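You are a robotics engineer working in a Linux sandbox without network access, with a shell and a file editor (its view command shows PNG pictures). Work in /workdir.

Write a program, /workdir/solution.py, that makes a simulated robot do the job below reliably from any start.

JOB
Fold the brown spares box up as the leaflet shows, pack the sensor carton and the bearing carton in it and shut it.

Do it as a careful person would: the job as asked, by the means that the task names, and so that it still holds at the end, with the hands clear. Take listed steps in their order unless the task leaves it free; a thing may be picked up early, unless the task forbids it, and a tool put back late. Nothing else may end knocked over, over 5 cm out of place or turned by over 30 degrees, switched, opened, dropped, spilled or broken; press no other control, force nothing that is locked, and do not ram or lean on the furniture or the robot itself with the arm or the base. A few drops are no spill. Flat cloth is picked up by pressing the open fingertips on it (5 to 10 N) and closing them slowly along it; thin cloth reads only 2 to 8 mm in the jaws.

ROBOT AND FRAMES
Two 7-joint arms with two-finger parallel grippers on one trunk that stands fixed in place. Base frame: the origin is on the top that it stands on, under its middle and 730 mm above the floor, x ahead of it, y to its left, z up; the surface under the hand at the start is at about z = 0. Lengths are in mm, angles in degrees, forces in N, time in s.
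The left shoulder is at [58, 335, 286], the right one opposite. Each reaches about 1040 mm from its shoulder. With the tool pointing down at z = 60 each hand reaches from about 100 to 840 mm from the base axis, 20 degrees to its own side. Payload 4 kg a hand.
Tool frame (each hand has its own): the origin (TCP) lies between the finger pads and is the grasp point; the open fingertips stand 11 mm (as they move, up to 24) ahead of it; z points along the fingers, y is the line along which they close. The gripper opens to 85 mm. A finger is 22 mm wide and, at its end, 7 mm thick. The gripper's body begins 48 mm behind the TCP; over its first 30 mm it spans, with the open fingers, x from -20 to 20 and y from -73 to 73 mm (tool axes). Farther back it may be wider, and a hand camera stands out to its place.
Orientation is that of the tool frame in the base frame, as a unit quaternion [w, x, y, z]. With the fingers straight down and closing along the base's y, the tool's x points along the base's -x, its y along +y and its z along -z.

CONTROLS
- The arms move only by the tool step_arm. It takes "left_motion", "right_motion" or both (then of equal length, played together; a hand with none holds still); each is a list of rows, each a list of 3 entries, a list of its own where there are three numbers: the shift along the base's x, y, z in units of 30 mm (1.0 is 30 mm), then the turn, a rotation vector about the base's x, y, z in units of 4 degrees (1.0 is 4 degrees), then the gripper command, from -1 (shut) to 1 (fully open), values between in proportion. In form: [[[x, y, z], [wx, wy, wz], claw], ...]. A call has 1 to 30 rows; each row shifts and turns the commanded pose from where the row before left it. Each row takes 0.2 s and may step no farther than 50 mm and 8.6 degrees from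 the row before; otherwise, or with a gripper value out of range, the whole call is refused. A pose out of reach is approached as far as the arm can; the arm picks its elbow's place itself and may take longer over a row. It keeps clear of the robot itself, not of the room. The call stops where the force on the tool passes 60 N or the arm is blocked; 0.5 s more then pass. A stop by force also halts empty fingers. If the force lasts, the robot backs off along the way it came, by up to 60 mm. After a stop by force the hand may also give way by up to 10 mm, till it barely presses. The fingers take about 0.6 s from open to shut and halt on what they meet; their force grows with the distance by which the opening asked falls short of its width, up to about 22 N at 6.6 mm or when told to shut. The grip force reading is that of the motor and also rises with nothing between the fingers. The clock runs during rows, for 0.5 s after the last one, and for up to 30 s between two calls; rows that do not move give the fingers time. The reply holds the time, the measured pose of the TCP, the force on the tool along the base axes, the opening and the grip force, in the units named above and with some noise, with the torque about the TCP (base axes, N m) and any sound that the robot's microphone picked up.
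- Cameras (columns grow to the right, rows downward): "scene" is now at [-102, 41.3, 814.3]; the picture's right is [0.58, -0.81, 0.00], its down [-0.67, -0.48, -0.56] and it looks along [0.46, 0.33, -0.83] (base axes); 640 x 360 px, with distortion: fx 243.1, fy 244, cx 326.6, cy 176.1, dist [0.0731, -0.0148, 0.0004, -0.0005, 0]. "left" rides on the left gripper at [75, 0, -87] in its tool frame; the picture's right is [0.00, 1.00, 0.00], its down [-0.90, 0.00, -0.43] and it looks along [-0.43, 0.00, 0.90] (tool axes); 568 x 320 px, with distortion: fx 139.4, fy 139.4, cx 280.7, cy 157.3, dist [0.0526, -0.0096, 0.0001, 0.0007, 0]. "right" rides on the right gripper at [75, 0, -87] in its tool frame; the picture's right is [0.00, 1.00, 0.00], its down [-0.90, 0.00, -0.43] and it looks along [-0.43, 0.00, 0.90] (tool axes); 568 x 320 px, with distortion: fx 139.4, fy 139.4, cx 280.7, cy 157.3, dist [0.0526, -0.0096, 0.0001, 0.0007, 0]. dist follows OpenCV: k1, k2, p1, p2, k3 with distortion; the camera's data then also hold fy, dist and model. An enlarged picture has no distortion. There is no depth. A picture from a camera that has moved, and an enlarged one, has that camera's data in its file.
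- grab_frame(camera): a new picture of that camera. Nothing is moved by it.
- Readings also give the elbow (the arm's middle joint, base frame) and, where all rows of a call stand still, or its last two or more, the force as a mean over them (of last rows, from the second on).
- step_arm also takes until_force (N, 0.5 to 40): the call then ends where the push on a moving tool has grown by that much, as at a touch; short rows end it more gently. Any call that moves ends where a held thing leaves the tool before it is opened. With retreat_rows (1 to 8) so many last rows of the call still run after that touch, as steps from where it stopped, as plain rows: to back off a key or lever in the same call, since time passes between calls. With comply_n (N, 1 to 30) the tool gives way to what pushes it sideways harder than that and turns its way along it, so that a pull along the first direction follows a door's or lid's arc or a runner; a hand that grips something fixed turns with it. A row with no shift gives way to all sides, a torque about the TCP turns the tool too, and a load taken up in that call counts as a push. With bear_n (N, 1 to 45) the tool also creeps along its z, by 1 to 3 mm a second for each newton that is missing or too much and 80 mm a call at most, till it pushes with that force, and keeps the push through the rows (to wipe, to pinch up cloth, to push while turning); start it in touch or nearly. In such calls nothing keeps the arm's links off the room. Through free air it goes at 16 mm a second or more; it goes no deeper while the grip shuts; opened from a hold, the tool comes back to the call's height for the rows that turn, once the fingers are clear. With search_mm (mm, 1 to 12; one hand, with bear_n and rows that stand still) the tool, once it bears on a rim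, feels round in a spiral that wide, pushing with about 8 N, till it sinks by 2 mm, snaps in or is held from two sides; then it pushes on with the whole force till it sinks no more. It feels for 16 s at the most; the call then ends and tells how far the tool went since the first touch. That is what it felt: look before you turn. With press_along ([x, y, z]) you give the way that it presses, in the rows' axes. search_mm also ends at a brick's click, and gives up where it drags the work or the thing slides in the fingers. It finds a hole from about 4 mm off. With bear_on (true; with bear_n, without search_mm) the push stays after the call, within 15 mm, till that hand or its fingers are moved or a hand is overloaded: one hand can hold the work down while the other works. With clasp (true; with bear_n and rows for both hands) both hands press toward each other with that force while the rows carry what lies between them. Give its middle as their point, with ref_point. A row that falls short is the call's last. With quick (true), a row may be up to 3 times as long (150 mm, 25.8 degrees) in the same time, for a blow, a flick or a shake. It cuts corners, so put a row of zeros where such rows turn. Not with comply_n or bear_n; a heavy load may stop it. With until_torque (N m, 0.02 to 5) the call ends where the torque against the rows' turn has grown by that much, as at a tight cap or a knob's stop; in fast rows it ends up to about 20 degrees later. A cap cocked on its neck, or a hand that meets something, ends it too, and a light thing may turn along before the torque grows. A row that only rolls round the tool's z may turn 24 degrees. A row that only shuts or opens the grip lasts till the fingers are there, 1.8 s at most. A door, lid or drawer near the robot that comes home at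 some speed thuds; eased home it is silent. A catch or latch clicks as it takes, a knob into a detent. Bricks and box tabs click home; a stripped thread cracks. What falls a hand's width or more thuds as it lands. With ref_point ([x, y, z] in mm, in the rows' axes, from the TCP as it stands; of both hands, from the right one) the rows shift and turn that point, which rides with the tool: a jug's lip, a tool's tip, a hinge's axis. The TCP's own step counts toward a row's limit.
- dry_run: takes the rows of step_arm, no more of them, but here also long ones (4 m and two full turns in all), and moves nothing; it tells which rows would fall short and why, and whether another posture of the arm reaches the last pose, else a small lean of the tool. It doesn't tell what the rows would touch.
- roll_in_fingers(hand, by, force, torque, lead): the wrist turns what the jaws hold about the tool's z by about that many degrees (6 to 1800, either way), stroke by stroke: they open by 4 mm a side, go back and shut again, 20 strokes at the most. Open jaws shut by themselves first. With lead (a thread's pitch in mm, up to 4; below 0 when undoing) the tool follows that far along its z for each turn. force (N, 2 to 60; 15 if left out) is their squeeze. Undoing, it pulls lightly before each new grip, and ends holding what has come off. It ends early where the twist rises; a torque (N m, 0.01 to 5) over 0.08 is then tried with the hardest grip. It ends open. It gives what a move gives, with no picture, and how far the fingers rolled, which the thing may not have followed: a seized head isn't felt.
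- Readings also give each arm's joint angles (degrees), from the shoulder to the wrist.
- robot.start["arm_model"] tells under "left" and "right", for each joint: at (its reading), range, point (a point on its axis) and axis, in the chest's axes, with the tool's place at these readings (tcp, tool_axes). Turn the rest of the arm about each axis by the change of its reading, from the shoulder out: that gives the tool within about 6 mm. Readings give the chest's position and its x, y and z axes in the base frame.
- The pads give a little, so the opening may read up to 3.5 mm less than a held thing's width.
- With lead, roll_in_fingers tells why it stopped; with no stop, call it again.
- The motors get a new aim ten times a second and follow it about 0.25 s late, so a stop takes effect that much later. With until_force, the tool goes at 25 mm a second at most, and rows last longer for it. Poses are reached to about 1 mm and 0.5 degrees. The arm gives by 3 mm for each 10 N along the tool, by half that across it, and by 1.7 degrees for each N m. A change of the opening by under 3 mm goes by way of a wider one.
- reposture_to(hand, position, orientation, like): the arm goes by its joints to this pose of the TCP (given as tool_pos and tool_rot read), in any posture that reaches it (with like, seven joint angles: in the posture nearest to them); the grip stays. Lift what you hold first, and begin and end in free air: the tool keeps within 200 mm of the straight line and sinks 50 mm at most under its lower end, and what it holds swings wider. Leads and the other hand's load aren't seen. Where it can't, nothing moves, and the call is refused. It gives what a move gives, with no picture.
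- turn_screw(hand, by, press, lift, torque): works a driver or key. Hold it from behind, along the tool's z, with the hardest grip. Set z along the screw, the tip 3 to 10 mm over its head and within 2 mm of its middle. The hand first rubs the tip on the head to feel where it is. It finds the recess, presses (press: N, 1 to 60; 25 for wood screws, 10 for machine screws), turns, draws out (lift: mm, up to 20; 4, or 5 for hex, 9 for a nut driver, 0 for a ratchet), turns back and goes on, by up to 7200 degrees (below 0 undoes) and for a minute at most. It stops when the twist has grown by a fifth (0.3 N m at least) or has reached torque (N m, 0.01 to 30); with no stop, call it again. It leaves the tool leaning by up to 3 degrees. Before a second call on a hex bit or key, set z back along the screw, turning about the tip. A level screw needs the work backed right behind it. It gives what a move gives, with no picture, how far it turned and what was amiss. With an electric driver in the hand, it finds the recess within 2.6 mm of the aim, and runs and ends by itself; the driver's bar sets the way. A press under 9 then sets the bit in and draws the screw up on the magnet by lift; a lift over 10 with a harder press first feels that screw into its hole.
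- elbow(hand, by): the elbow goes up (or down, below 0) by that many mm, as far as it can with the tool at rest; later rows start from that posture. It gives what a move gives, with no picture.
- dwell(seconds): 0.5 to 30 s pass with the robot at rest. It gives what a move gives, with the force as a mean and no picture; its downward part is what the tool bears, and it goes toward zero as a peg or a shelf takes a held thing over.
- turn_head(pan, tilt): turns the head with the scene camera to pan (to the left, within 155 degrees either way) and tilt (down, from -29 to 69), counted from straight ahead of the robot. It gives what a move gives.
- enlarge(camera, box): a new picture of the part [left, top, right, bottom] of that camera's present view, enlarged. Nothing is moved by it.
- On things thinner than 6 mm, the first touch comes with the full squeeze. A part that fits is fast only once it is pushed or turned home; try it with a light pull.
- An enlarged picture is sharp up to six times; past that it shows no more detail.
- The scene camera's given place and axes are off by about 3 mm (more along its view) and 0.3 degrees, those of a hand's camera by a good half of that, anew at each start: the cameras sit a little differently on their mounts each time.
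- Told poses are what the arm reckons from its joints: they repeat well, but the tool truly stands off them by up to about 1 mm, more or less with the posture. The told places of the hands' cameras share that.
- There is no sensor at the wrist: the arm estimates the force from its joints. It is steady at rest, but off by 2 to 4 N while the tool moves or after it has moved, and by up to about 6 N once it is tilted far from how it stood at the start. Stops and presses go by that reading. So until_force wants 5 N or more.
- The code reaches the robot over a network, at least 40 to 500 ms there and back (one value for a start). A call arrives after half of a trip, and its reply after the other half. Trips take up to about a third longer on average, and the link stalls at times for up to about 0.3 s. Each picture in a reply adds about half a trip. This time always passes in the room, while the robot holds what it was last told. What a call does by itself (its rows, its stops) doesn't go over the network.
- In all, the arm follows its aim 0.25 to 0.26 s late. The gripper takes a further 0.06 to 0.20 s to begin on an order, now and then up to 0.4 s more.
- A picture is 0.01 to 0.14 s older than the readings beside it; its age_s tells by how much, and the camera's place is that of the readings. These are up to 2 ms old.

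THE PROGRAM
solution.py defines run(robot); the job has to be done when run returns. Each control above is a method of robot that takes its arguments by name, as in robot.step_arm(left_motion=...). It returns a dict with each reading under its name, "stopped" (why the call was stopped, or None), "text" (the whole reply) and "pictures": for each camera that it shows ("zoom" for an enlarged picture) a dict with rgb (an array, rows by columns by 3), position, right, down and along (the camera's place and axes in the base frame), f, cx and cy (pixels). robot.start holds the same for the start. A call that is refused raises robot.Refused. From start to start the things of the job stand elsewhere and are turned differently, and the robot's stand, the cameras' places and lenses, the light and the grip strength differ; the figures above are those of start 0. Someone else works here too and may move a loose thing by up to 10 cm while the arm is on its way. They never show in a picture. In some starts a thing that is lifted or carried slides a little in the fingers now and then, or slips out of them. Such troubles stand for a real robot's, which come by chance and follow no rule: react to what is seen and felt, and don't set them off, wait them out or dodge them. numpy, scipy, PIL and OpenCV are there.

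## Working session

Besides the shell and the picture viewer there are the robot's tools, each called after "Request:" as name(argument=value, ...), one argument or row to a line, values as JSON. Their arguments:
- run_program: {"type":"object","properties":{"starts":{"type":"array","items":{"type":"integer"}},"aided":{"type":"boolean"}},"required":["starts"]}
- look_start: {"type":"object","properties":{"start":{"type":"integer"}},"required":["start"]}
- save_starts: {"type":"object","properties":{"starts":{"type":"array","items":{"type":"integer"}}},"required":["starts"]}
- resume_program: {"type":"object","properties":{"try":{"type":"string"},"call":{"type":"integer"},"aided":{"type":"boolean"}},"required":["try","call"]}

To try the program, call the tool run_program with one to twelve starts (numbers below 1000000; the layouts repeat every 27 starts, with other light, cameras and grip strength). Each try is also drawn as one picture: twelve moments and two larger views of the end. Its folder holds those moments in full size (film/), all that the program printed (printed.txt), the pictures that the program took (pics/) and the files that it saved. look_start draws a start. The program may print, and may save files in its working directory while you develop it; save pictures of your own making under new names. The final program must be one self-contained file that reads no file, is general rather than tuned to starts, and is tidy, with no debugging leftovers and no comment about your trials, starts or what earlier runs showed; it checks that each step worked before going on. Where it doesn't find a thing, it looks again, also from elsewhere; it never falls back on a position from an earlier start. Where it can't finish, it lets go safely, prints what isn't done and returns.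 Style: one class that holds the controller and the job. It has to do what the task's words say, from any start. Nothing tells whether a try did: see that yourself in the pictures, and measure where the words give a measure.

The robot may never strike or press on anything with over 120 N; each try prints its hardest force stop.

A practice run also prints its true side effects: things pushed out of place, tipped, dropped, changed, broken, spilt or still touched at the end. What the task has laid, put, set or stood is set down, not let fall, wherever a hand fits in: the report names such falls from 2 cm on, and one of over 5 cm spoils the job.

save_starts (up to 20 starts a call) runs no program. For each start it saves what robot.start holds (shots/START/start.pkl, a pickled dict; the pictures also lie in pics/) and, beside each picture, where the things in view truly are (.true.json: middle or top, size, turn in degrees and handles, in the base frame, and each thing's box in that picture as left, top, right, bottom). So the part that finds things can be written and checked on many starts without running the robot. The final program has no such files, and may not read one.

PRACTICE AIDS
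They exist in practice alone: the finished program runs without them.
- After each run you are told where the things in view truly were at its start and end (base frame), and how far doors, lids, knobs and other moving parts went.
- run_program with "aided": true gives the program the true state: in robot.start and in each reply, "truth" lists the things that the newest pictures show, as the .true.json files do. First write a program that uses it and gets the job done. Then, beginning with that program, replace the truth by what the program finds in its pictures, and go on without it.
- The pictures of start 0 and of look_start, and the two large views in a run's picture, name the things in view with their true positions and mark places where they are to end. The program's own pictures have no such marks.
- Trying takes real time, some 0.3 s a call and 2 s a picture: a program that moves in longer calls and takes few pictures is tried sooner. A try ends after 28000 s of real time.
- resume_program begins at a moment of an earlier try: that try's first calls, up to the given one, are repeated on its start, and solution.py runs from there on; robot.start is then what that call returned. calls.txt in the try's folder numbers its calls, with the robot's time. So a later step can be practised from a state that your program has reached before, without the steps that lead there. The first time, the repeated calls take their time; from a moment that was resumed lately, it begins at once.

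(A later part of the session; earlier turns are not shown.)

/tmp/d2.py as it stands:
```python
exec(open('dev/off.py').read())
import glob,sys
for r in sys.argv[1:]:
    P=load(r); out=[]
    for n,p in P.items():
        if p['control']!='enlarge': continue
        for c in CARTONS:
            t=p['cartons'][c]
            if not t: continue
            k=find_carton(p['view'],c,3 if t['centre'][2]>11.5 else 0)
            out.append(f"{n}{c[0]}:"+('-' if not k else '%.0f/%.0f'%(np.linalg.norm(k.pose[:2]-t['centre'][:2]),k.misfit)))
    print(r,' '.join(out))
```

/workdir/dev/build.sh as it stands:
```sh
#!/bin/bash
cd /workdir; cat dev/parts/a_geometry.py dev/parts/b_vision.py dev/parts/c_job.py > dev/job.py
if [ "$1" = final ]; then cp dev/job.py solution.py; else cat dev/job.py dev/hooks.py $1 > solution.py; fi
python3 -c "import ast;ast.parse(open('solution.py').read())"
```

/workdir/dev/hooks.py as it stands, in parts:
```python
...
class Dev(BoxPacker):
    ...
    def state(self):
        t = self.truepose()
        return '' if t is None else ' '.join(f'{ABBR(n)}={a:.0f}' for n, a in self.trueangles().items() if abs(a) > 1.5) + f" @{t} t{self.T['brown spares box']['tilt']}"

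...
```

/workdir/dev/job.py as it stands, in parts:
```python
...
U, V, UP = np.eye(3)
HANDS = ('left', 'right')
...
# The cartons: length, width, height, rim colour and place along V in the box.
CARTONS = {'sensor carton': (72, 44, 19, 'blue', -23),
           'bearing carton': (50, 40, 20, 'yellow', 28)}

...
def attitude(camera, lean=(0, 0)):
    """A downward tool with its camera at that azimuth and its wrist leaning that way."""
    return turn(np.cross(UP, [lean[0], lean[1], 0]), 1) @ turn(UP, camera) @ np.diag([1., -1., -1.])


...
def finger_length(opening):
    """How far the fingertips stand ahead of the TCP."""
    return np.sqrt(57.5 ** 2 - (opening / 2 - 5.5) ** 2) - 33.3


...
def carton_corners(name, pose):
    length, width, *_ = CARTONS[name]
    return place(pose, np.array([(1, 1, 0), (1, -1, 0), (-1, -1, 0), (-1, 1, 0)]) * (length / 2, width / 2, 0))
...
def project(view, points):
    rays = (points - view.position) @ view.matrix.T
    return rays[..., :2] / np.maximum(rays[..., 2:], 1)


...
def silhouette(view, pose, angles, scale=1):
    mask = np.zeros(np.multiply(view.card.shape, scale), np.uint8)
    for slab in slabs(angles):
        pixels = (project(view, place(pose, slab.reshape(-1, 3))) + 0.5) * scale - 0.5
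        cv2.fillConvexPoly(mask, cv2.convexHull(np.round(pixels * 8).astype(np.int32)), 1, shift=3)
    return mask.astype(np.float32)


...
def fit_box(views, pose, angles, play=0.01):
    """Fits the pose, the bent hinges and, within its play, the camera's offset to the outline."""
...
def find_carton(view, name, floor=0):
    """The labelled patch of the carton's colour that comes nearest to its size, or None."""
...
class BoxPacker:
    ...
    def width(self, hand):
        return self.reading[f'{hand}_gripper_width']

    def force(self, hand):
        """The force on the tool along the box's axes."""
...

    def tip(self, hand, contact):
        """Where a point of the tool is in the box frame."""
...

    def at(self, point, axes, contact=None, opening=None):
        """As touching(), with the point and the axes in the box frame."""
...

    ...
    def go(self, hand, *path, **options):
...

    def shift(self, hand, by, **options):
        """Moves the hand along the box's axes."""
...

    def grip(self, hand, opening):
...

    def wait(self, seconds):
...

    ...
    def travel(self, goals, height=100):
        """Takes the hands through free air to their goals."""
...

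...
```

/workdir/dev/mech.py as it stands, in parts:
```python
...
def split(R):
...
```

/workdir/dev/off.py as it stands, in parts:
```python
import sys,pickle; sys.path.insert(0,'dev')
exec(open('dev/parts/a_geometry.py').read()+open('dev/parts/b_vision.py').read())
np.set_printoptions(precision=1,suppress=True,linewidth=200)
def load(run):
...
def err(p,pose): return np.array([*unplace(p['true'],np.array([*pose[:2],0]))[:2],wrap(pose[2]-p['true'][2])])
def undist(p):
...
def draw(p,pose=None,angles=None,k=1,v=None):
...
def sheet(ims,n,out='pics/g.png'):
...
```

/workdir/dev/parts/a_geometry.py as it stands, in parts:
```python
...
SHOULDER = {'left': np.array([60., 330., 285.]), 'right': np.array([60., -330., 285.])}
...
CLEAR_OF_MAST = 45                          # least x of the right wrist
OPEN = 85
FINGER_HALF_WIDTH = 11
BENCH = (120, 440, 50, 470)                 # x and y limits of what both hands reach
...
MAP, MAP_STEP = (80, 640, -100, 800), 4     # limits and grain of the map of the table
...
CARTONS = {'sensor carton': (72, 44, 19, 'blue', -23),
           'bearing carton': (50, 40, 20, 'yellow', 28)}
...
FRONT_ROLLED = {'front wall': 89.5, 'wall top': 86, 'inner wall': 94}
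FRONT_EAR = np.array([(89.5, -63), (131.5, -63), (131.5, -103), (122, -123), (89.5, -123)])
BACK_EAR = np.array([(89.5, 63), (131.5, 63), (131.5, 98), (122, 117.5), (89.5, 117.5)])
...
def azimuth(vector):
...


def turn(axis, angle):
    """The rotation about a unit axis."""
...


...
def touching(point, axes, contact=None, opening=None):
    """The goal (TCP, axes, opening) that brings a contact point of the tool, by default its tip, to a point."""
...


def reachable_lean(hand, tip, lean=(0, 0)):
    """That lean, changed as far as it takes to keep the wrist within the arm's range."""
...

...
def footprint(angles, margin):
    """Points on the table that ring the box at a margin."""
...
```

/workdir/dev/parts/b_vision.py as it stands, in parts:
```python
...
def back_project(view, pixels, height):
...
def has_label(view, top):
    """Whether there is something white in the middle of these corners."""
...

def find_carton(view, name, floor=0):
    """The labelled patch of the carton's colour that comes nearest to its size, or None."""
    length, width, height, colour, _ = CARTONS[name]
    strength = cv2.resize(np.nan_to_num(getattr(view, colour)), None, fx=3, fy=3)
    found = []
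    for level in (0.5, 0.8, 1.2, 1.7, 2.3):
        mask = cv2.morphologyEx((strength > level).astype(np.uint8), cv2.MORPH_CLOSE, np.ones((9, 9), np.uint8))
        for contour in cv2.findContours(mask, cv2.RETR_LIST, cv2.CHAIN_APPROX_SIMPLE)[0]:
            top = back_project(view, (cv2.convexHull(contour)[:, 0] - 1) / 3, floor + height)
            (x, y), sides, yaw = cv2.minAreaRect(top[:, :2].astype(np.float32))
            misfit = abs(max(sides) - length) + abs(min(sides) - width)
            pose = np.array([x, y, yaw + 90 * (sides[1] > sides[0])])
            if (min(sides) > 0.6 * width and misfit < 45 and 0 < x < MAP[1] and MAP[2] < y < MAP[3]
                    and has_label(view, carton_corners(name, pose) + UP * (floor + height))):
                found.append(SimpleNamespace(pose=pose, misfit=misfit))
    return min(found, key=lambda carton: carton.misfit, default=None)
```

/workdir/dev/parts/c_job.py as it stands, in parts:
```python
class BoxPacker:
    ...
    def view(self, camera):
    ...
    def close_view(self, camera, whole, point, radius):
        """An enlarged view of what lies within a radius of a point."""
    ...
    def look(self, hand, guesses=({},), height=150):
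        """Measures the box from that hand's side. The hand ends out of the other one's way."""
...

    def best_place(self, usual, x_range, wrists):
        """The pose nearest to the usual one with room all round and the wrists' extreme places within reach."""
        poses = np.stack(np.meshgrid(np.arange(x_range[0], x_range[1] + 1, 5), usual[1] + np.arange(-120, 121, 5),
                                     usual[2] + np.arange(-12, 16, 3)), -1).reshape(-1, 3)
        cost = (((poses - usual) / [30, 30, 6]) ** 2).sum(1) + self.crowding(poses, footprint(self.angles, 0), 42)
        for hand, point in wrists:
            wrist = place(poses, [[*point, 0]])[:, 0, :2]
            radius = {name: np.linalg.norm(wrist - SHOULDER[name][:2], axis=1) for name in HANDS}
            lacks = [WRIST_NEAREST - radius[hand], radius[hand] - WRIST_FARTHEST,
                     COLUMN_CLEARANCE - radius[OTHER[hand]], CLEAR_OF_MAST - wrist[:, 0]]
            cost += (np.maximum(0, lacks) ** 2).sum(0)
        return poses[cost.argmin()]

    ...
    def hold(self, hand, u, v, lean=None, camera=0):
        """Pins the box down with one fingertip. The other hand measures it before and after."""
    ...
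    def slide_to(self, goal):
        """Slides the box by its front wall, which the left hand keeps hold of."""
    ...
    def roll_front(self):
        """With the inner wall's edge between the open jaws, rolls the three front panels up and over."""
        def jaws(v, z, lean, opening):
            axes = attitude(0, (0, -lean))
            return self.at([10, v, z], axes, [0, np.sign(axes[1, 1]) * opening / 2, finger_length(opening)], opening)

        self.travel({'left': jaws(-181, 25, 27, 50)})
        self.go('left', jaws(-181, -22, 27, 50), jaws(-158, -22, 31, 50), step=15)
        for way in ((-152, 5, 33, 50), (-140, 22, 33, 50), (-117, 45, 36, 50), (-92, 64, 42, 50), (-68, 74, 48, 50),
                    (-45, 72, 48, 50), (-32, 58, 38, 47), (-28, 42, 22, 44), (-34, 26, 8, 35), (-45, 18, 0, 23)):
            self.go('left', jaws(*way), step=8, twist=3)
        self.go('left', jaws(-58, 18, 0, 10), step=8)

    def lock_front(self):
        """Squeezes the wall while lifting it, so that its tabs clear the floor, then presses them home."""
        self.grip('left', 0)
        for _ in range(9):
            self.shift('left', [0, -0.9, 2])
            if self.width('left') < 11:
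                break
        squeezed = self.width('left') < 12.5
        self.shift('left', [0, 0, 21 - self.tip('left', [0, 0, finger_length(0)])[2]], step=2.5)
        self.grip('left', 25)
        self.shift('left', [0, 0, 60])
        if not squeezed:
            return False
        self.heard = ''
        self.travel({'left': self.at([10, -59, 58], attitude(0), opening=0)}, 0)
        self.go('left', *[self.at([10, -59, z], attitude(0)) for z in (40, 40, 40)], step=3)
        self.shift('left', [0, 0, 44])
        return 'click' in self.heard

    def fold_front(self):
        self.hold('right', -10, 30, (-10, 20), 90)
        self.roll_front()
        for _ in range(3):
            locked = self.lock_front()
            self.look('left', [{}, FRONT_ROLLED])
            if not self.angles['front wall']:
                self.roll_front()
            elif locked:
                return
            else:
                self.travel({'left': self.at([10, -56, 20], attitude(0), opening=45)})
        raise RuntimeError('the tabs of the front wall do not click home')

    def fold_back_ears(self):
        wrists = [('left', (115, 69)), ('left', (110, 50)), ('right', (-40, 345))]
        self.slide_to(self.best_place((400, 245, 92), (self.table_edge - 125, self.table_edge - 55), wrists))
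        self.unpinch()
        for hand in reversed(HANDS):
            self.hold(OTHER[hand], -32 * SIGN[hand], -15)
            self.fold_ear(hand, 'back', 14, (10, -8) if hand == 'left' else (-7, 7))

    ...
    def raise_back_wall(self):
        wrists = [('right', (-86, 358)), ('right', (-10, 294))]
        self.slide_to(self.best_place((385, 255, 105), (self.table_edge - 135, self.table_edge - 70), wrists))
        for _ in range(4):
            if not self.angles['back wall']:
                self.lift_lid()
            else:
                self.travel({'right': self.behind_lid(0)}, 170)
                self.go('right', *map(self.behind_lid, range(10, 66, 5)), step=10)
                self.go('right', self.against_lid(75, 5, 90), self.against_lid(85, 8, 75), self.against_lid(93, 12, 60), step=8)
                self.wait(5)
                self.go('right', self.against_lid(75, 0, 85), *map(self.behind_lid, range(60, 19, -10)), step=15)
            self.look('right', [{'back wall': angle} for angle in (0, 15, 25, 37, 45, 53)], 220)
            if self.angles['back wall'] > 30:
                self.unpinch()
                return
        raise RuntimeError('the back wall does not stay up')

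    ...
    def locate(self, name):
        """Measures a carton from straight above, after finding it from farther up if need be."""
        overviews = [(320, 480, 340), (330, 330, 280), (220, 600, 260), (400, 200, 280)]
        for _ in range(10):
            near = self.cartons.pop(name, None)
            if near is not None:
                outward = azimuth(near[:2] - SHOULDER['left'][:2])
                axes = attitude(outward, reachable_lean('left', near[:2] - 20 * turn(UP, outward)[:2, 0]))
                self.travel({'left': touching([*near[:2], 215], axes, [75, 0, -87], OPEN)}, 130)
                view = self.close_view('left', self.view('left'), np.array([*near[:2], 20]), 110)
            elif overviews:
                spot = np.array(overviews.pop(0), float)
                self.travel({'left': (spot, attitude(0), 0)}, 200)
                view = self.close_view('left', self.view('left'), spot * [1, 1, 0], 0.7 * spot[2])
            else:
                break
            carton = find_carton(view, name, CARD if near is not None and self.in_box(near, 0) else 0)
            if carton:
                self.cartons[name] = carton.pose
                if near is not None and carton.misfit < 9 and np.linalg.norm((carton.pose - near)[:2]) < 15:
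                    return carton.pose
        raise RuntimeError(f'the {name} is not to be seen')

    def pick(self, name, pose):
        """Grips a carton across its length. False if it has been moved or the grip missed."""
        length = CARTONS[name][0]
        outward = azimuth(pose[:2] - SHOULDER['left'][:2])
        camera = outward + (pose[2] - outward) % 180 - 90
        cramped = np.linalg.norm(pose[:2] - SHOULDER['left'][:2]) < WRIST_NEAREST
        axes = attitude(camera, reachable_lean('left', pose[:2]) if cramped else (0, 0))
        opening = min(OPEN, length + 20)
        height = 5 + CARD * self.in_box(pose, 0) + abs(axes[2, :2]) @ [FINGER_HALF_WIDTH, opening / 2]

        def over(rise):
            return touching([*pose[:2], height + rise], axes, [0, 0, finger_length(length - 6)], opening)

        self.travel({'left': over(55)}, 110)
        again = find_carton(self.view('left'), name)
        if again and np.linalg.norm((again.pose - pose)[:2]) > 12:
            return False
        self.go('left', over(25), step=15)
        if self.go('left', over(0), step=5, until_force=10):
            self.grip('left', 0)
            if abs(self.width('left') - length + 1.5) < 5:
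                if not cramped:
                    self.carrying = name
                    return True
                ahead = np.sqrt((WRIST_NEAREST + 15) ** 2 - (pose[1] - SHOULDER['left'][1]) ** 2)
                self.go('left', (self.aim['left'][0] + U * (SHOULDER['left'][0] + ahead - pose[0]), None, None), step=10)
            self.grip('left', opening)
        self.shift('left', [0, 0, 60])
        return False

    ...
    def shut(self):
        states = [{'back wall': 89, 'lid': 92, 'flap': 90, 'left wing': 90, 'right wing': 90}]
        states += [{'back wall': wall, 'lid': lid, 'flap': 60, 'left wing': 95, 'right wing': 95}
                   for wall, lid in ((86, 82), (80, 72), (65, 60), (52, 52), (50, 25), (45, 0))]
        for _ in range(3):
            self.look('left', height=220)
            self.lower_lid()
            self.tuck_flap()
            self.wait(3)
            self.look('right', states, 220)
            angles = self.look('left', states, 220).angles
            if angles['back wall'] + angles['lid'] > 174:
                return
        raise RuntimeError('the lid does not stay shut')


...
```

```bash
cd /workdir && cat > /tmp/e.py <<'E'
exec(open('dev/off.py').read())
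ims=[]
def show(p,name,floor):
    k=find_carton(p['view'],name,floor); im=undist(p)
    t=p['cartons'][name]
    print(p['n'],p['control'],p['stack'][-3],name,None if not k else (k.pose,k.misfit),t['centre'])
    if k: cv2.polylines(im,[project(p['view'],carton_corners(name,k.pose)+UP*(floor+20)).round().astype(np.int32)],True,(255,0,255),1)
    cv2.putText(im,str(p['n']),(4,14),0,.5,(0,255,255),1)
    ims.append(cv2.resize(im,(568,320)))
P=load('038_start25'); show(P[295],'bearing carton',0)
P=load('038_start19')
L=[p for n,p in P.items() if 262<n<283 and p['control']=='enlarge']
for p in L[:5]: show(p,'sensor carton',0)
sheet(ims,2)
E
python3 /tmp/e.py
```

```text
295 grab_frame pick bearing carton (array([398.3, 763.9,   4.6]), 11.144187927246094) [361.0, 539.0, 10.0]
263 enlarge locate sensor carton (array([346.6, 399.9, 105.3]), 0.18104934692382812) [346.0, 400.0, 10.0]
278 enlarge locate sensor carton (array([408. , 243.8, 104.4]), 0.5045433044433594) [407.0, 244.0, 13.0]
```

View /workdir/pics/g.png

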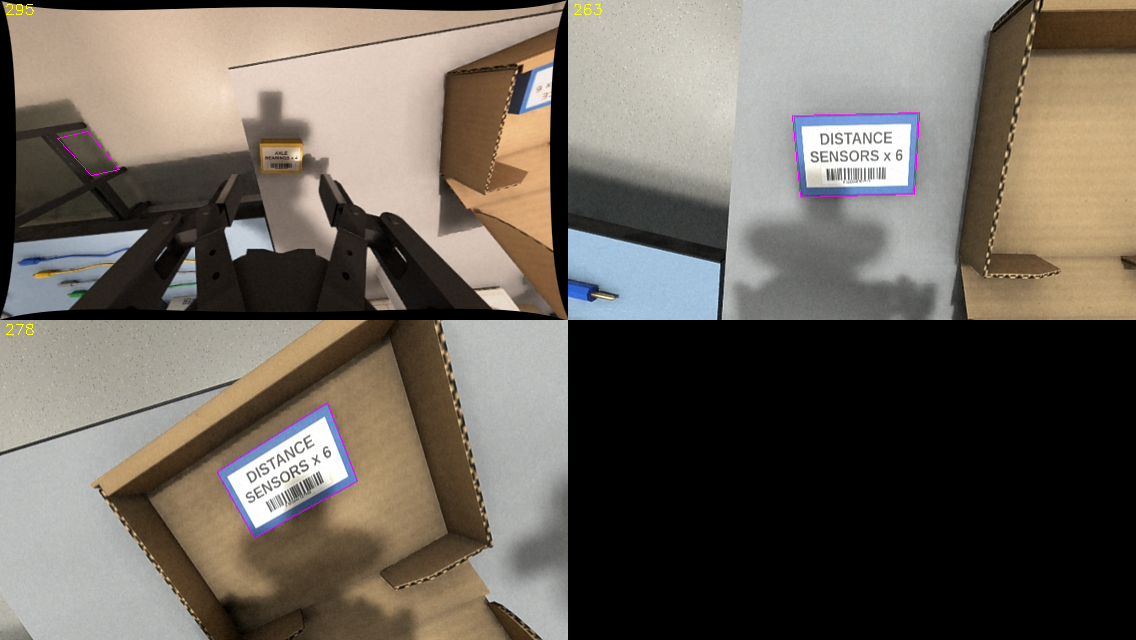

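```bash
cd /workdir && awk '$1>=150 && $1<=180' runs/038_start19/log.txt | cut -c1-150; python3 - <<'E'
exec(open('dev/off.py').read())
P=load('038_start19')
ims=[]
for n,p in P.items():
    if 150<n<180: print(n,p['camera'],p['stack'][2:-2],p['cartons']['bearing carton']['centre'],p['cartons']['bearing carton']['yaw'])
    if 160<n<178: ims.append(undist(p)); cv2.putText(ims[-1],str(n),(4,14),0,.5,(0,255,255),1)
sheet(ims[-4:],2)
E
```

```text
 155  285s    fit right err [0.2 0.8 0.1] share 0.97 {'RBE': 84} | FW=89 WT=89 IW=90 LS=91 LFE=90 LBE=-42 RS=90 RFE=90 RBE=83 @[394.4 237.   95. ] t0
 155  285s fold_ear right back 14 . -> None l:F[-1.9 -0.2 28.1] w0.0 r:F[ 0.5  0.2 -0.3] w0.0 | FW=89 WT=89 IW=90 LS=91 LFE=90 LBE=-42 RS=90 RFE=90 RB
 158  289s    fit left err [-0.9 -1.  -0.3] share 0.99  | FW=89 WT=89 IW=90 LS=91 LFE=90 LBE=-42 RS=90 RFE=90 RBE=83 @[394.2 237.   95.1] t0
 162  293s    fit left err [-0.8 -1.3 -0.1] share 0.99  | FW=89 WT=89 IW=90 LS=91 LFE=90 LBE=-42 RS=90 RFE=90 RBE=83 @[394.6 238.   95. ] t0
 162  293s hold right -32 -15 -> None l:F[0.4 0.  0.7] w0.0 r:F[-5.2 -7.  26.5] w0.0 | FW=89 WT=89 IW=90 LS=91 LFE=90 LBE=-42 RS=90 RFE=90 RBE=83 @[39
 168  309s    fit left err [-1.3 -1.1 -0.1] share 0.99 {'LBE': 84} | FW=89 WT=89 IW=90 LS=91 LFE=90 LBE=88 RS=90 RFE=90 RBE=82 @[395.8 239.8  94.9] t0
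 168  309s fold_ear left back 14 . -> None l:F[ 0.2 -0.6 -1.2] w0.0 r:F[-3.1 -5.7 27.3] w0.0 | FW=89 WT=89 IW=90 LS=91 LFE=90 LBE=88 RS=90 RFE=90 RBE=
 170  311s    fit left err [-1.2 -1.3 -0.2] share 1.00  | FW=89 WT=89 IW=90 LS=91 LFE=90 LBE=88 RS=90 RFE=90 RBE=82 @[395.8 240.   95.1] t0
 175  317s    fit left err [-1.6 -1.3 -0.1] share 0.98  | FW=89 WT=89 IW=90 LS=91 LFE=90 LBE=88 RS=90 RFE=90 RBE=82 @[396.  239.8  94.7] t0
 175  317s hold right -35 150 -> None l:F[ 0.9  0.1 -1.4] w0.0 r:F[ -2.8 -10.2  29.4] w0.0 | FW=89 WT=89 IW=90 LS=91 LFE=90 LBE=88 RS=90 RFE=90 RBE=82
 176  320s    moved bearing carton [209.0, 412.0, 10.0] [118.0, 405.0, 10.0] ['run', 'crease_lid']
 180  330s bite left . . 40 . -> 0.7606119862935685 l:F[ 1.6 -0.4 -0.7] w0.0 r:F[ -2.4 -10.4  28.7] w0.0 | FW=89 WT=89 IW=90 LS=91 LFE=90 LBE=88 LW=14
155 right ['fold_back_ears', 'fold_ear', 'look'] [209.0, 412.0, 10.0] -56.0
158 left ['fold_back_ears', 'hold', 'look'] [209.0, 412.0, 10.0] -56.0
162 left ['fold_back_ears', 'hold', 'look'] [209.0, 412.0, 10.0] -56.0
168 left ['fold_back_ears', 'fold_ear', 'look'] [209.0, 412.0, 10.0] -56.0
170 left ['crease_lid', 'hold', 'look'] [209.0, 412.0, 10.0] -56.0
175 left ['crease_lid', 'hold', 'look'] [209.0, 412.0, 10.0] -56.0
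```

View /workdir/pics/g.png

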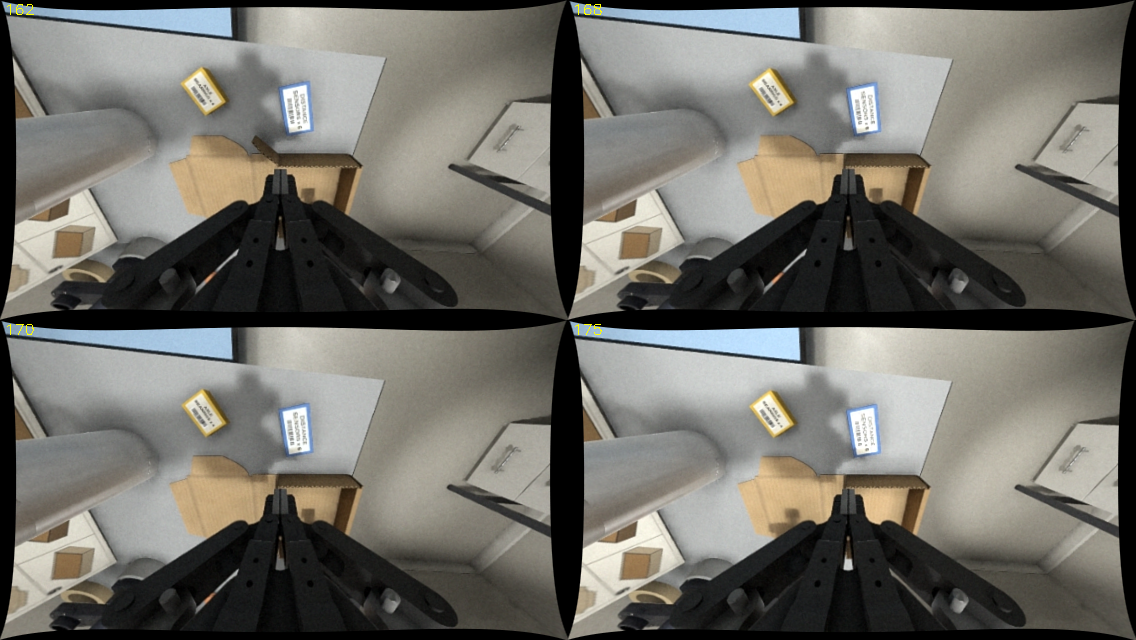

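```bash
cd /workdir && cat > /tmp/e.py <<'E'
exec(open('dev/off.py').read())
ims=[]
for r in ('038_start18','038_start19','038_start5','037_start4','038_start6'):
    P=load(r)
    for p in list(P.values())[-2:]:
        if p['stack'][-4:-2]!=['shut','look'] or 'guesses' not in p: continue
        out=[]
        for g in p['guesses'][:4]:
            f=fit_box([p['view']],p['box'],{**p['angles'],**g})
            sc=np.nansum(silhouette(p['view'],f.pose,f.angles)*(p['view'].card-.5))
            out.append('%.0f+%.0f f%.0f s%.2f %.0f e%.0f|'%(f.angles['back wall'],f.angles['lid'],f.angles['flap'],f.share,sc,np.linalg.norm(err(p,f.pose))))
        print(r,p['n'],p['camera'],p['trueangles']['back wall'],p['trueangles']['lid'],*out)
        if r in ('038_start18','038_start5'): ims.append(draw(p,k=2)[100:420,284:852])
sheet(ims,2)
E
python3 /tmp/e.py
```

```text
038_start18 370 right 87.4 92.7 89+92 f90 s0.62 2645 e14| 91+82 f60 s0.82 2952 e6| 88+83 f64 s0.72 2943 e5| 66+60 f60 s0.57 2226 e15|
038_start18 372 left 87.4 92.7 83+92 f90 s0.84 1382 e1| 83+88 f63 s0.88 1374 e1| 82+72 f60 s0.62 1228 e1| 81+60 f60 s0.62 1159 e1|
038_start19 340 right 87.4 93.1 88+92 f90 s0.72 2937 e3| 87+87 f62 s1.00 2966 e1| 86+72 f60 s0.83 2785 e1| 65+60 f60 s0.52 2171 e13|
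038_start19 342 left 87.4 93.1 86+92 f90 s0.99 1279 e2| 86+87 f63 s0.99 1285 e3| 86+85 f67 s0.99 1280 e2| 84+60 f60 s0.75 1161 e3|
038_start5 335 right 87.4 93.1 88+92 f90 s0.60 2864 e4| 87+86 f62 s0.98 2930 e1| 86+71 f60 s0.81 2645 e1| 65+60 f60 s0.51 2168 e13|
038_start5 337 left 87.4 93.1 85+92 f90 s0.98 1338 e2| 85+88 f62 s0.98 1338 e2| 84+72 f60 s0.73 1165 e2| 83+60 f60 s0.75 1150 e1|
037_start4 334 right 87.4 93.5 85+92 f90 s0.97 2934 e1| 86+86 f62 s0.98 2933 e1| 85+71 f60 s0.81 2655 e1| 64+60 f60 s0.62 2606 e0|
037_start4 336 left 87.4 93.5 86+92 f90 s0.94 1648 e4| 85+85 f61 s0.65 1596 e4| 84+72 f60 s0.64 1432 e4| 84+60 f61 s0.65 1415 e4|
038_start6 320 left 45.1 3.8 49+0 f63 s0.94 1933 e2|
```

View /workdir/pics/g.png

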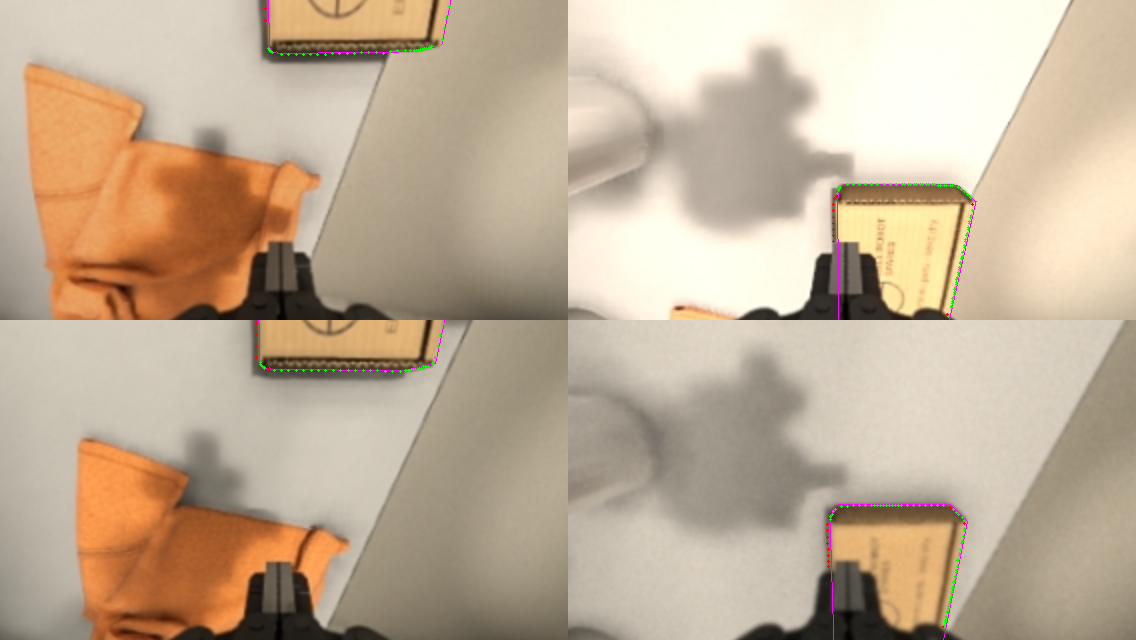

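```bash
cd /workdir && sed -n 105,125p runs/038_start0/calls.txt | cut -c1-110; cat > dev/x_lock.py <<'E'


def RESUME(s):
    s.box = np.array([361.4, 263.4, 89.7]) + [-1.3, 0, 0]; s.opening = {'left': 44, 'right': 0}; s.pressing = 'right'
    def say(tag): print(tag, 'tip', s.tip('left', [0, 0, 24]), 'F', s.force('left'), 'w', s.width('left'), 'g', s.reading['left_grip_force'], s.state().split(' LS')[0], s.state().split('@')[1], s.heard); s.heard = ''
    def jaws(v, z, lean, opening):
        axes = attitude(0, (0, -lean))
        return s.at([10, v, z], axes, [0, np.sign(axes[1, 1]) * opening / 2, finger_length(opening)], opening)
    say('start')
    for way in ((-34, 26, 8, 35), (-39, 14, 0, 29), (-43, 11, 0, 25), (-55, 11, 0, 10)):
        s.go('left', jaws(*way), step=8, twist=3); say(way)
    s.grip('left', 0); say('grip')
    for _ in range(9):
        if s.width('left') < 11: break
        s.shift('left', [0, -0.9, 2]); say('rise')
    s.go('left', s.at([10, -63, 8], attitude(0), opening=0), step=2.5); say('down')
    s.grip('left', 25); say('open')
    s.shift('left', [0, 0, 60]); say('up')
    s.travel({'left': s.at([10, -59, 58], attitude(0), opening=0)}, 0); say('over')
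    s.go('left', *[s.at([10, -59, z], attitude(0)) for z in (40, 40, 40)], step=3); say('press')
    s.shift('left', [0, 0, 44]); say('end')
E
dev/build.sh dev/x_lock.py
```

```text
105 220.1 s step_arm
106 221.2 s step_arm
107 221.5 s grab_frame
108 224.7 s step_arm
109 226.8 s step_arm
110 228.4 s step_arm
111 230.3 s step_arm
112 231.9 s step_arm
113 233.6 s step_arm
114 235.7 s step_arm
115 237.1 s step_arm
116 238.8 s step_arm
117 240.8 s step_arm
118 243.1 s step_arm
119 244.1 s step_arm
120 246.0 s step_arm
121 247.6 s step_arm
122 249.2 s step_arm
123 250.2 s step_arm
124 251.3 s step_arm
125 252.3 s step_arm
```

Request:
resume_program(
  try="038_start0",
  call=117,
  aided=true,
)

```text
start 0: the program ran to its end; ended at 267 s after 17 calls; force stops 0; side effects: spares is still touched; picture: runs/039_start0/film.png
truly, at the start (base frame, mm): brown spares box middle [349.0, 406.0, 2.0], turned 110.0 degrees; sensor carton middle [360.0, 631.0, 10.0], turned 164.0 degrees; brown spares box inside top [347.0, 406.0, 3.0], turned 110.0 degrees; bearing carton middle [250.0, 593.0, 10.0], turned -62.0 degrees; brown spares box right front ear middle [398.0, 541.0, 2.0], turned to -0.0 degrees (shut 90.0, open 0.0); orange t-shirt middle [265.0, -102.0, 13.0], its own corners (two of the hem, then the upper outer ends) [[434.0, 63.0, 16.0], [442.0, -277.0, 8.0], [223.0, -230.0, 1.0], [125.0, 86.0, 5.0]], the middle of its top edge [162.0, -194.0, 2.0], 55% lying open; brown spares box right side middle [311.0, 510.0, 2.0], turned to 0.0 degrees (shut 90.0, open 0.0); brown spares box wall top middle [459.0, 446.0, 2.0], turned to -0.0 degrees (shut 90.0, open 0.0); brown spares box inner wall middle [484.0, 455.0, 2.0], turned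 to -0.0 degrees (shut 90.0, open 0.0); brown spares box front wall middle [434.0, 437.0, 2.0], turned to -0.0 degrees (shut 90.0, open 0.0); brown spares box right back ear middle [227.0, 479.0, 2.0], turned to 0.0 degrees (shut 90.0, open 0.0); brown spares box left back ear middle [302.0, 272.0, 2.0], turned to 0.0 degrees (shut 90.0, open 0.0); brown spares box left side middle [387.0, 303.0, 2.0], turned to 0.0 degrees (shut 90.0, open 0.0); brown spares box left lid wing middle [216.0, 252.0, 2.0], turned to 0.0 degrees (shut 90.0, open 0.0); brown spares box back wall middle [264.0, 375.0, 2.0], turned to -0.0 degrees (shut 90.0, open 0.0); blue plug middle [199.0, 785.0, 6.0], turned -90.0 degrees
truly, at the end (base frame, mm): brown spares box middle [362.0, 267.0, 1.0], turned 90.0 degrees; sensor carton middle [360.0, 631.0, 10.0], turned 164.0 degrees; brown spares box inside top [360.0, 267.0, 3.0], turned 90.0 degrees; bearing carton middle [250.0, 593.0, 10.0], turned -62.0 degrees; brown spares box back wall middle [272.0, 267.0, 2.0], turned to 0.8 degrees (shut 90.0, open 0.0); brown spares box wall top middle [425.0, 266.0, 48.0], turned to 92.7 degrees (shut 90.0, open 0.0); brown spares box left side middle [361.0, 180.0, 25.0], turned to 90.2 degrees (shut 90.0, open 0.0); brown spares box inner wall middle [422.0, 266.0, 25.0], turned to 86.5 degrees (shut 90.0, open 0.0); brown spares box front wall middle [429.0, 266.0, 25.0], turned to 89.4 degrees (shut 90.0, open 0.0); brown spares box right front ear middle [426.0, 323.0, 25.0], turned to 89.6 degrees (shut 90.0, open 0.0); brown spares box left back ear middle [278.0, 164.0, 25.0], turned to -40.0 degrees (shut 90.0, open 0.0); brown spares box left front ear middle [425.0, 209.0, 25.0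], turned to 89.6 degrees (shut 90.0, open 0.0); brown spares box right side middle [363.0, 353.0, 25.0], turned to 90.0 degrees (shut 90.0, open 0.0); brown spares box right back ear middle [280.0, 371.0, 25.0], turned to -41.6 degrees (shut 90.0, open 0.0); brown spares box lid middle [187.0, 268.0, 3.0], turned to -0.2 degrees (shut 90.0, open 0.0); brown spares box left lid wing middle [183.0, 168.0, 3.0], turned to 0.0 degrees (shut 90.0, open 0.0)
truly, parts that move: brown spares box right front ear turns from 90 (shut) to 0 (open) degrees: -0 at the start, -75.5 to 146 on the way, 89.6 at the end; brown spares box right side turns from 90 (shut) to 0 (open) degrees: 0 at the start, 0 to 159.9 on the way, 90 at the end; brown spares box wall top turns from 90 (shut) to 0 (open) degrees: -0 at the start, -0.1 to 97.9 on the way, 92.7 at the end; brown spares box inner wall turns from 90 (shut) to 0 (open) degrees: -0 at the start, -0.1 to 109.1 on the way, 86.5 at the end; brown spares box front wall turns from 90 (shut) to 0 (open) degrees: -0 at the start, -0 to 90.6 on the way, 89.4 at the end; brown spares box right back ear turns from 90 (shut) to 0 (open) degrees: 0 at the start, -75.4 to 0.8 on the way, -41.6 at the end; brown spares box left back ear turns from 90 (shut) to 0 (open) degrees: 0 at the start, -73 to 0.5 on the way, -40 at the end; brown spares box left side turns from 90 (shut) to 0 (open) degrees: 0 at the start, -0.1 to 159.1 on the way, 90.2 at the end
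start tip [  9.9 -48.5  33.5] F [-1.4  0.3  5.3] w 46.8 g 0.4 FW=91 WT=89 IW=11 [360.8 265.4  89.5] t0 
(-34, 26, 8, 35) tip [  9.2 -52.1  23.6] F [-0.2 -0.7  8.6] w 32.8 g 3.4 FW=90 WT=98 IW=34 [360.8 265.4  89.5] t0 
(-39, 14, 0, 29) tip [  9.7 -55.6  15.3] F [-0.2  2.1  3.2] w 29.2 g 1.6 FW=88 WT=97 IW=52 [361.  265.4  89.4] t0 
(-43, 11, 0, 25) tip [  9.6 -57.2  12.3] F [-1.7  2.8  3. ] w 25.6 g 1.5 FW=89 WT=97 IW=58 [361.2 265.4  89.4] t0 
(-55, 11, 0, 10) tip [  9.7 -58.8  12.5] F [-0.1  3.9  2.1] w 21.2 g 20.3 FW=89 WT=90 IW=72 [361.2 265.6  89.4] t0 
grip tip [  9.9 -59.6  12.6] F [-0.8  3.6  4.3] w 20.2 g 17.1 FW=89 WT=86 IW=77 [361.4 265.6  89.6] t0 
rise tip [ 10.2 -61.3  13.1] F [-1.6  2.2 -0.4] w 17.3 g 20.8 FW=89 WT=78 IW=90 [361.4 265.6  89.6] t0 
rise tip [ 10.6 -62.7  13.3] F [-1.9  1.8 -4.4] w 14.4 g 14.5 FW=89 WT=72 IW=100 [361.6 266.4  89.7] t0 
rise tip [ 10.6 -64.7  15.5] F [ 2.2 -0.5 -6.4] w 9.4 g 21.6 FW=90 WT=71 IW=109 [361.6 266.4  89.7] t1 
down tip [ 10.6 -65.4  13.1] F [ 3.   2.8 10.5] w 9.4 g 21.9 FW=90 WT=72 IW=108 [361.6 266.4  89.7] t0 
open tip [ 10.6 -65.4  13.3] F [0.2 1.3 0.4] w 25.2 g 0.0 FW=90 WT=77 IW=102 [361.8 266.4  89.5] t0 
up tip [ 10.3 -64.   68.1] F [-0.1  0.8 -0.1] w 25.2 g 0.1 FW=90 WT=78 IW=101 [361.8 266.4  89.5] t0 
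over tip [ 10.3 -59.9  58.3] F [-1.3  0.9  1.3] w 0.0 g 16.3 FW=90 WT=78 IW=101 [361.8 266.4  89.5] t0 
press tip [ 10.4 -60.8  48.9] F [ 0.7  6.  23. ] w 0.0 g 16.2 FW=89 WT=92 IW=87 [362.  266.4  89.5] t0 heard: click, click
end tip [ 10.3 -60.7  83.9] F [-1.5  0.8 -0.1] w 0.0 g 16.1 FW=89 WT=93 IW=86 [362.  266.6  89.5] t0 
END 266.8 FW=89 WT=93 IW=86 LS=90 LFE=90 LBE=-42 RS=90 RFE=90 RBE=-40 @[362.  266.6  89.5] t0
```

```bash
cd /workdir && cp -r dev/parts dev/parts_038 && python3 - <<'E'
def sub(path,*pairs):
    s=open(path).read()
    for a,b in pairs:
        assert s.count(a)==1,(s.count(a),a)
        s=s.replace(a,b)
    open(path,'w').write(s)
s=open('dev/parts/c_job.py').read()
a=s.index("    def lock_front(self):"); b=s.index("    def fold_back_ears(self):")
s=s[:a]+'''    def lock_front(self):
        """Squeezes the wall while lifting it, so that its tabs clear the floor, then presses them home."""
        self.grip('left', 0)
        for _ in range(8):
            self.shift('left', [0, -0.9, 2])
            if self.width('left') < 11:
                break
        squeezed = self.width('left') < 12.5
        self.go('left', self.at([10, -63, 8], attitude(0)), step=2.5)
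        self.grip('left', 25)
        self.shift('left', [0, 0, 60])
        if squeezed:
            self.travel({'left': self.at([10, -59, 58], attitude(0), opening=0)}, 0)
            self.go('left', *[self.at([10, -59, 40], attitude(0))] * 3, step=3)
            self.shift('left', [0, 0, 44])

    def fold_front(self):
        """Only its tabs keep the front wall rolled: without them it springs open."""
        self.hold('right', -10, 30, (-10, 20), 90)
        rolled = False
        for _ in range(4):
            if rolled:
                self.travel({'left': self.at([10, -56, 11], attitude(0), opening=45)})
            else:
                self.heard = ''
                self.roll_front()
            self.lock_front()
            self.look('left', [dict.fromkeys(FRONT_ROLLED, 0), FRONT_SPRUNG, FRONT_ROLLED])
            stayed, rolled = rolled, FRONT_ROLLED.items() <= self.angles.items()
            if rolled and (stayed or 'click' in self.heard):
                return
        raise RuntimeError('the tabs of the front wall do not hold')

'''+s[b:]
open('dev/parts/c_job.py','w').write(s)
sub('dev/parts/c_job.py',
("""(-34, 26, 8, 35), (-45, 18, 0, 23)):
            self.go('left', jaws(*way), step=8, twist=3)
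        self.go('left', jaws(-58, 18, 0, 10), step=8)
""","""(-34, 26, 8, 35), (-39, 14, 0, 29),
                    (-43, 11, 0, 25), (-55, 11, 0, 10)):
            self.go('left', jaws(*way), step=8, twist=3)
"""),
("def best_place(self, usual, x_range, wrists):","def best_place(self, usual, x_range, wrists, margin=42):"),
("footprint(self.angles, 0), 42)","footprint(self.angles, 0), margin)"),
("""        wrists = [('right', (-86, 358)), ('right', (-10, 294))]
        self.slide_to(self.best_place((385, 255, 105), (self.table_edge - 135, self.table_edge - 70), wrists))
""","""        wrists = [('right', (-86, 358)), ('right', (20, 294))]
        self.slide_to(self.best_place((385, 255, 105), (self.table_edge - 135, self.table_edge - 70), wrists, 15))
"""),
("""                outward = azimuth(near[:2] - SHOULDER['left'][:2])
                axes = attitude(outward, reachable_lean('left', near[:2] - 20 * turn(UP, outward)[:2, 0]))
                self.travel({'left': touching([*near[:2], 215], axes, [75, 0, -87], OPEN)}, 130)
""","""                outward = near[:2] - SHOULDER['left'][:2]
                spot = SHOULDER['left'][:2] + outward * max(1, 240 / np.linalg.norm(outward))
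                axes = attitude(azimuth(outward), reachable_lean('left', spot - 20 * outward / np.linalg.norm(outward)))
                self.travel({'left': touching([*spot, 245], axes, CAMERA, OPEN)}, 130)
"""),
("""        again = find_carton(self.view('left'), name)
        if again and np.linalg.norm((again.pose - pose)[:2]) > 12:
            return False
""","""        again = find_carton(self.close_view('left', self.view('left'), np.array([*pose[:2], 20]), 120), name)
        if again and np.linalg.norm((again.pose - pose)[:2]) > 12:
            self.cartons[name] = again.pose
            return False
"""),
("((86, 82), (80, 72), (65, 60), (52, 52), (50, 25), (45, 0))","((84, 72), (65, 60), (52, 45), (50, 25), (45, 0))"),
("angles['back wall'] + angles['lid'] > 174","angles['back wall'] + angles['lid'] > 165"),
)
sub('dev/parts/a_geometry.py',
("FRONT_EAR = ","FRONT_SPRUNG = {'front wall': 35, 'wall top': 55, 'inner wall': 61}\nFRONT_EAR = "),
("OPEN = 85\n","CAMERA = (75, 0, -87)                       # in the tool frame\nOPEN = 85\n"))
s=open('dev/parts/b_vision.py').read()
a=s.index("def find_carton")
s=s[:a]+'''def find_carton(view, name, floor=0):
    """The labelled patch of the carton's colour that comes nearest to its size, or None.

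    A patch is taken both as the top alone and as the top with the sides that face the camera.
    """
    length, width, height, colour, _ = CARTONS[name]
    strength = cv2.resize(np.nan_to_num(getattr(view, colour)), None, fx=3, fy=3)
    found = []
    for level in (0.5, 0.8, 1.2, 1.7, 2.3):
        mask = cv2.morphologyEx((strength > level).astype(np.uint8), cv2.MORPH_CLOSE, np.ones((9, 9), np.uint8))
        for contour in cv2.findContours(mask, cv2.RETR_LIST, cv2.CHAIN_APPROX_SIMPLE)[0]:
            if cv2.contourArea(contour) < 200:
                continue
            top, bottom = (back_project(view, (cv2.convexHull(contour)[:, 0] - 1) / 3, z)[:, :2].astype(np.float32)
                           for z in (floor + height, floor))
            area, common = cv2.intersectConvexConvex(top, bottom)
            for plan in (top, common) if area > 0 else (top,):
                (x, y), sides, yaw = cv2.minAreaRect(plan)
                misfit = abs(max(sides) - length) + abs(min(sides) - width)
                pose = np.array([x, y, yaw + 90 * (sides[1] > sides[0])])
                if (min(sides) > 0.6 * width and misfit < 45 and 0 < x < MAP[1] and MAP[2] < y < MAP[3]
                        and has_label(view, carton_corners(name, pose) + UP * (floor + height))):
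                    found.append(SimpleNamespace(pose=pose, misfit=misfit))
    return min(found, key=lambda carton: carton.misfit, default=None)


'''
open('dev/parts/b_vision.py','w').write(s)
E
python3 /tmp/d2.py 037_start{4,6,7,18,23} 038_start{6,18,19,25,5}
```

```text
037_start4 4s:4/1 4b:1/3 11s:4/1 11b:1/4 269s:2/0 269b:- 285s:2/0 285b:- 290s:- 290b:2/0 306s:2/1 306b:2/2
037_start6 4s:2/1 4b:3/2 12s:2/1 12b:3/2 19s:2/1 19b:3/2
037_start7 4s:3/1 4b:3/2 11s:3/1 11b:3/3 18s:3/2 18b:3/2 25s:3/1 25b:3/3 32s:3/1 32b:3/3 39s:3/1 39b:3/2 46s:3/2 46b:3/3 53s:3/1 53b:3/2
037_start18 4s:2/0 4b:2/0 11s:2/0 11b:3/1 18s:1/0 18b:2/0 25s:1/0 25b:2/0 32s:1/1 32b:2/1 39s:1/1 39b:3/0 46s:1/1 46b:3/1 53s:1/1 53b:3/0 60s:1/1 60b:3/0 67s:1/1 67b:3/0
037_start23 4s:1/1 4b:3/2 11s:1/2 11b:3/2 18s:1/2 18b:3/2
038_start6 4s:2/1 4b:3/2 12s:2/1 12b:3/2 19s:2/1 19b:3/2 265s:1/0 265b:1/2 281s:1/0 281b:- 286s:- 286b:1/1 299s:- 299b:1/1 302s:- 302b:1/1 318s:1/1 318b:1/1
038_start18 4s:2/0 4b:2/0 11s:1/0 11b:2/0 18s:2/0 18b:2/0 25s:2/0 25b:2/1 32s:2/1 32b:3/1 39s:2/1 39b:3/0 46s:2/1 46b:3/1 53s:2/1 53b:3/0 305s:2/0 305b:- 321s:1/0 321b:- 326s:- 326b:1/1 342s:1/1 342b:1/1
038_start19 4s:0/1 4b:0/2 11s:1/1 11b:0/2 263s:1/0 263b:- 278s:1/0 278b:- 294s:2/2 294b:1/3 297s:- 297b:1/0 312s:1/1 312b:1/1
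038_start25 4s:1/1 4b:0/1 11s:1/1 11b:1/1 18s:1/1 18b:1/1 25s:1/1 25b:1/0 273s:2/0 273b:1/1 288s:1/0 288b:- 293s:- 293b:1/1 300s:- 300b:1/0 307s:- 307b:1/0 314s:- 314b:1/0 321s:- 321b:1/0 328s:- 328b:1/1 335s:- 335b:1/0
038_start5 4s:3/0 4b:2/3 11s:3/0 11b:3/4 18s:3/0 18b:3/3 270s:1/0 270b:- 286s:1/0 286b:- 291s:- 291b:1/1 307s:1/1 307b:2/2
```

```bash
cd /workdir; cat > dev/x_lock.py <<'E'


def RESUME(s):
    s.box = np.array([361.4, 263.4, 89.7]) + [-1.3, 0, 0]; s.opening = {'left': 25, 'right': 0}; s.pressing = 'right'
    s.camera_offset = {'left': np.array([1.6, -1.7, 1.8]), 'right': np.array([-0.9, 1.4, -1.9])}
    s.angles.update({f'{h} {n}': a for h in HANDS for n, a in (('side', 90), ('front ear', 84), ('back ear', -43))})
    s.wait(3)
    s.look('left', [dict.fromkeys(FRONT_ROLLED, 0), FRONT_SPRUNG, FRONT_ROLLED])
    s.hold = lambda *a: None
    s.fold_front()
    s.file.flush(); print(''.join(l[:150] + '\n' for l in open('log.txt')))
E
dev/build.sh dev/x_lock.py
```

```text
(no output)
```

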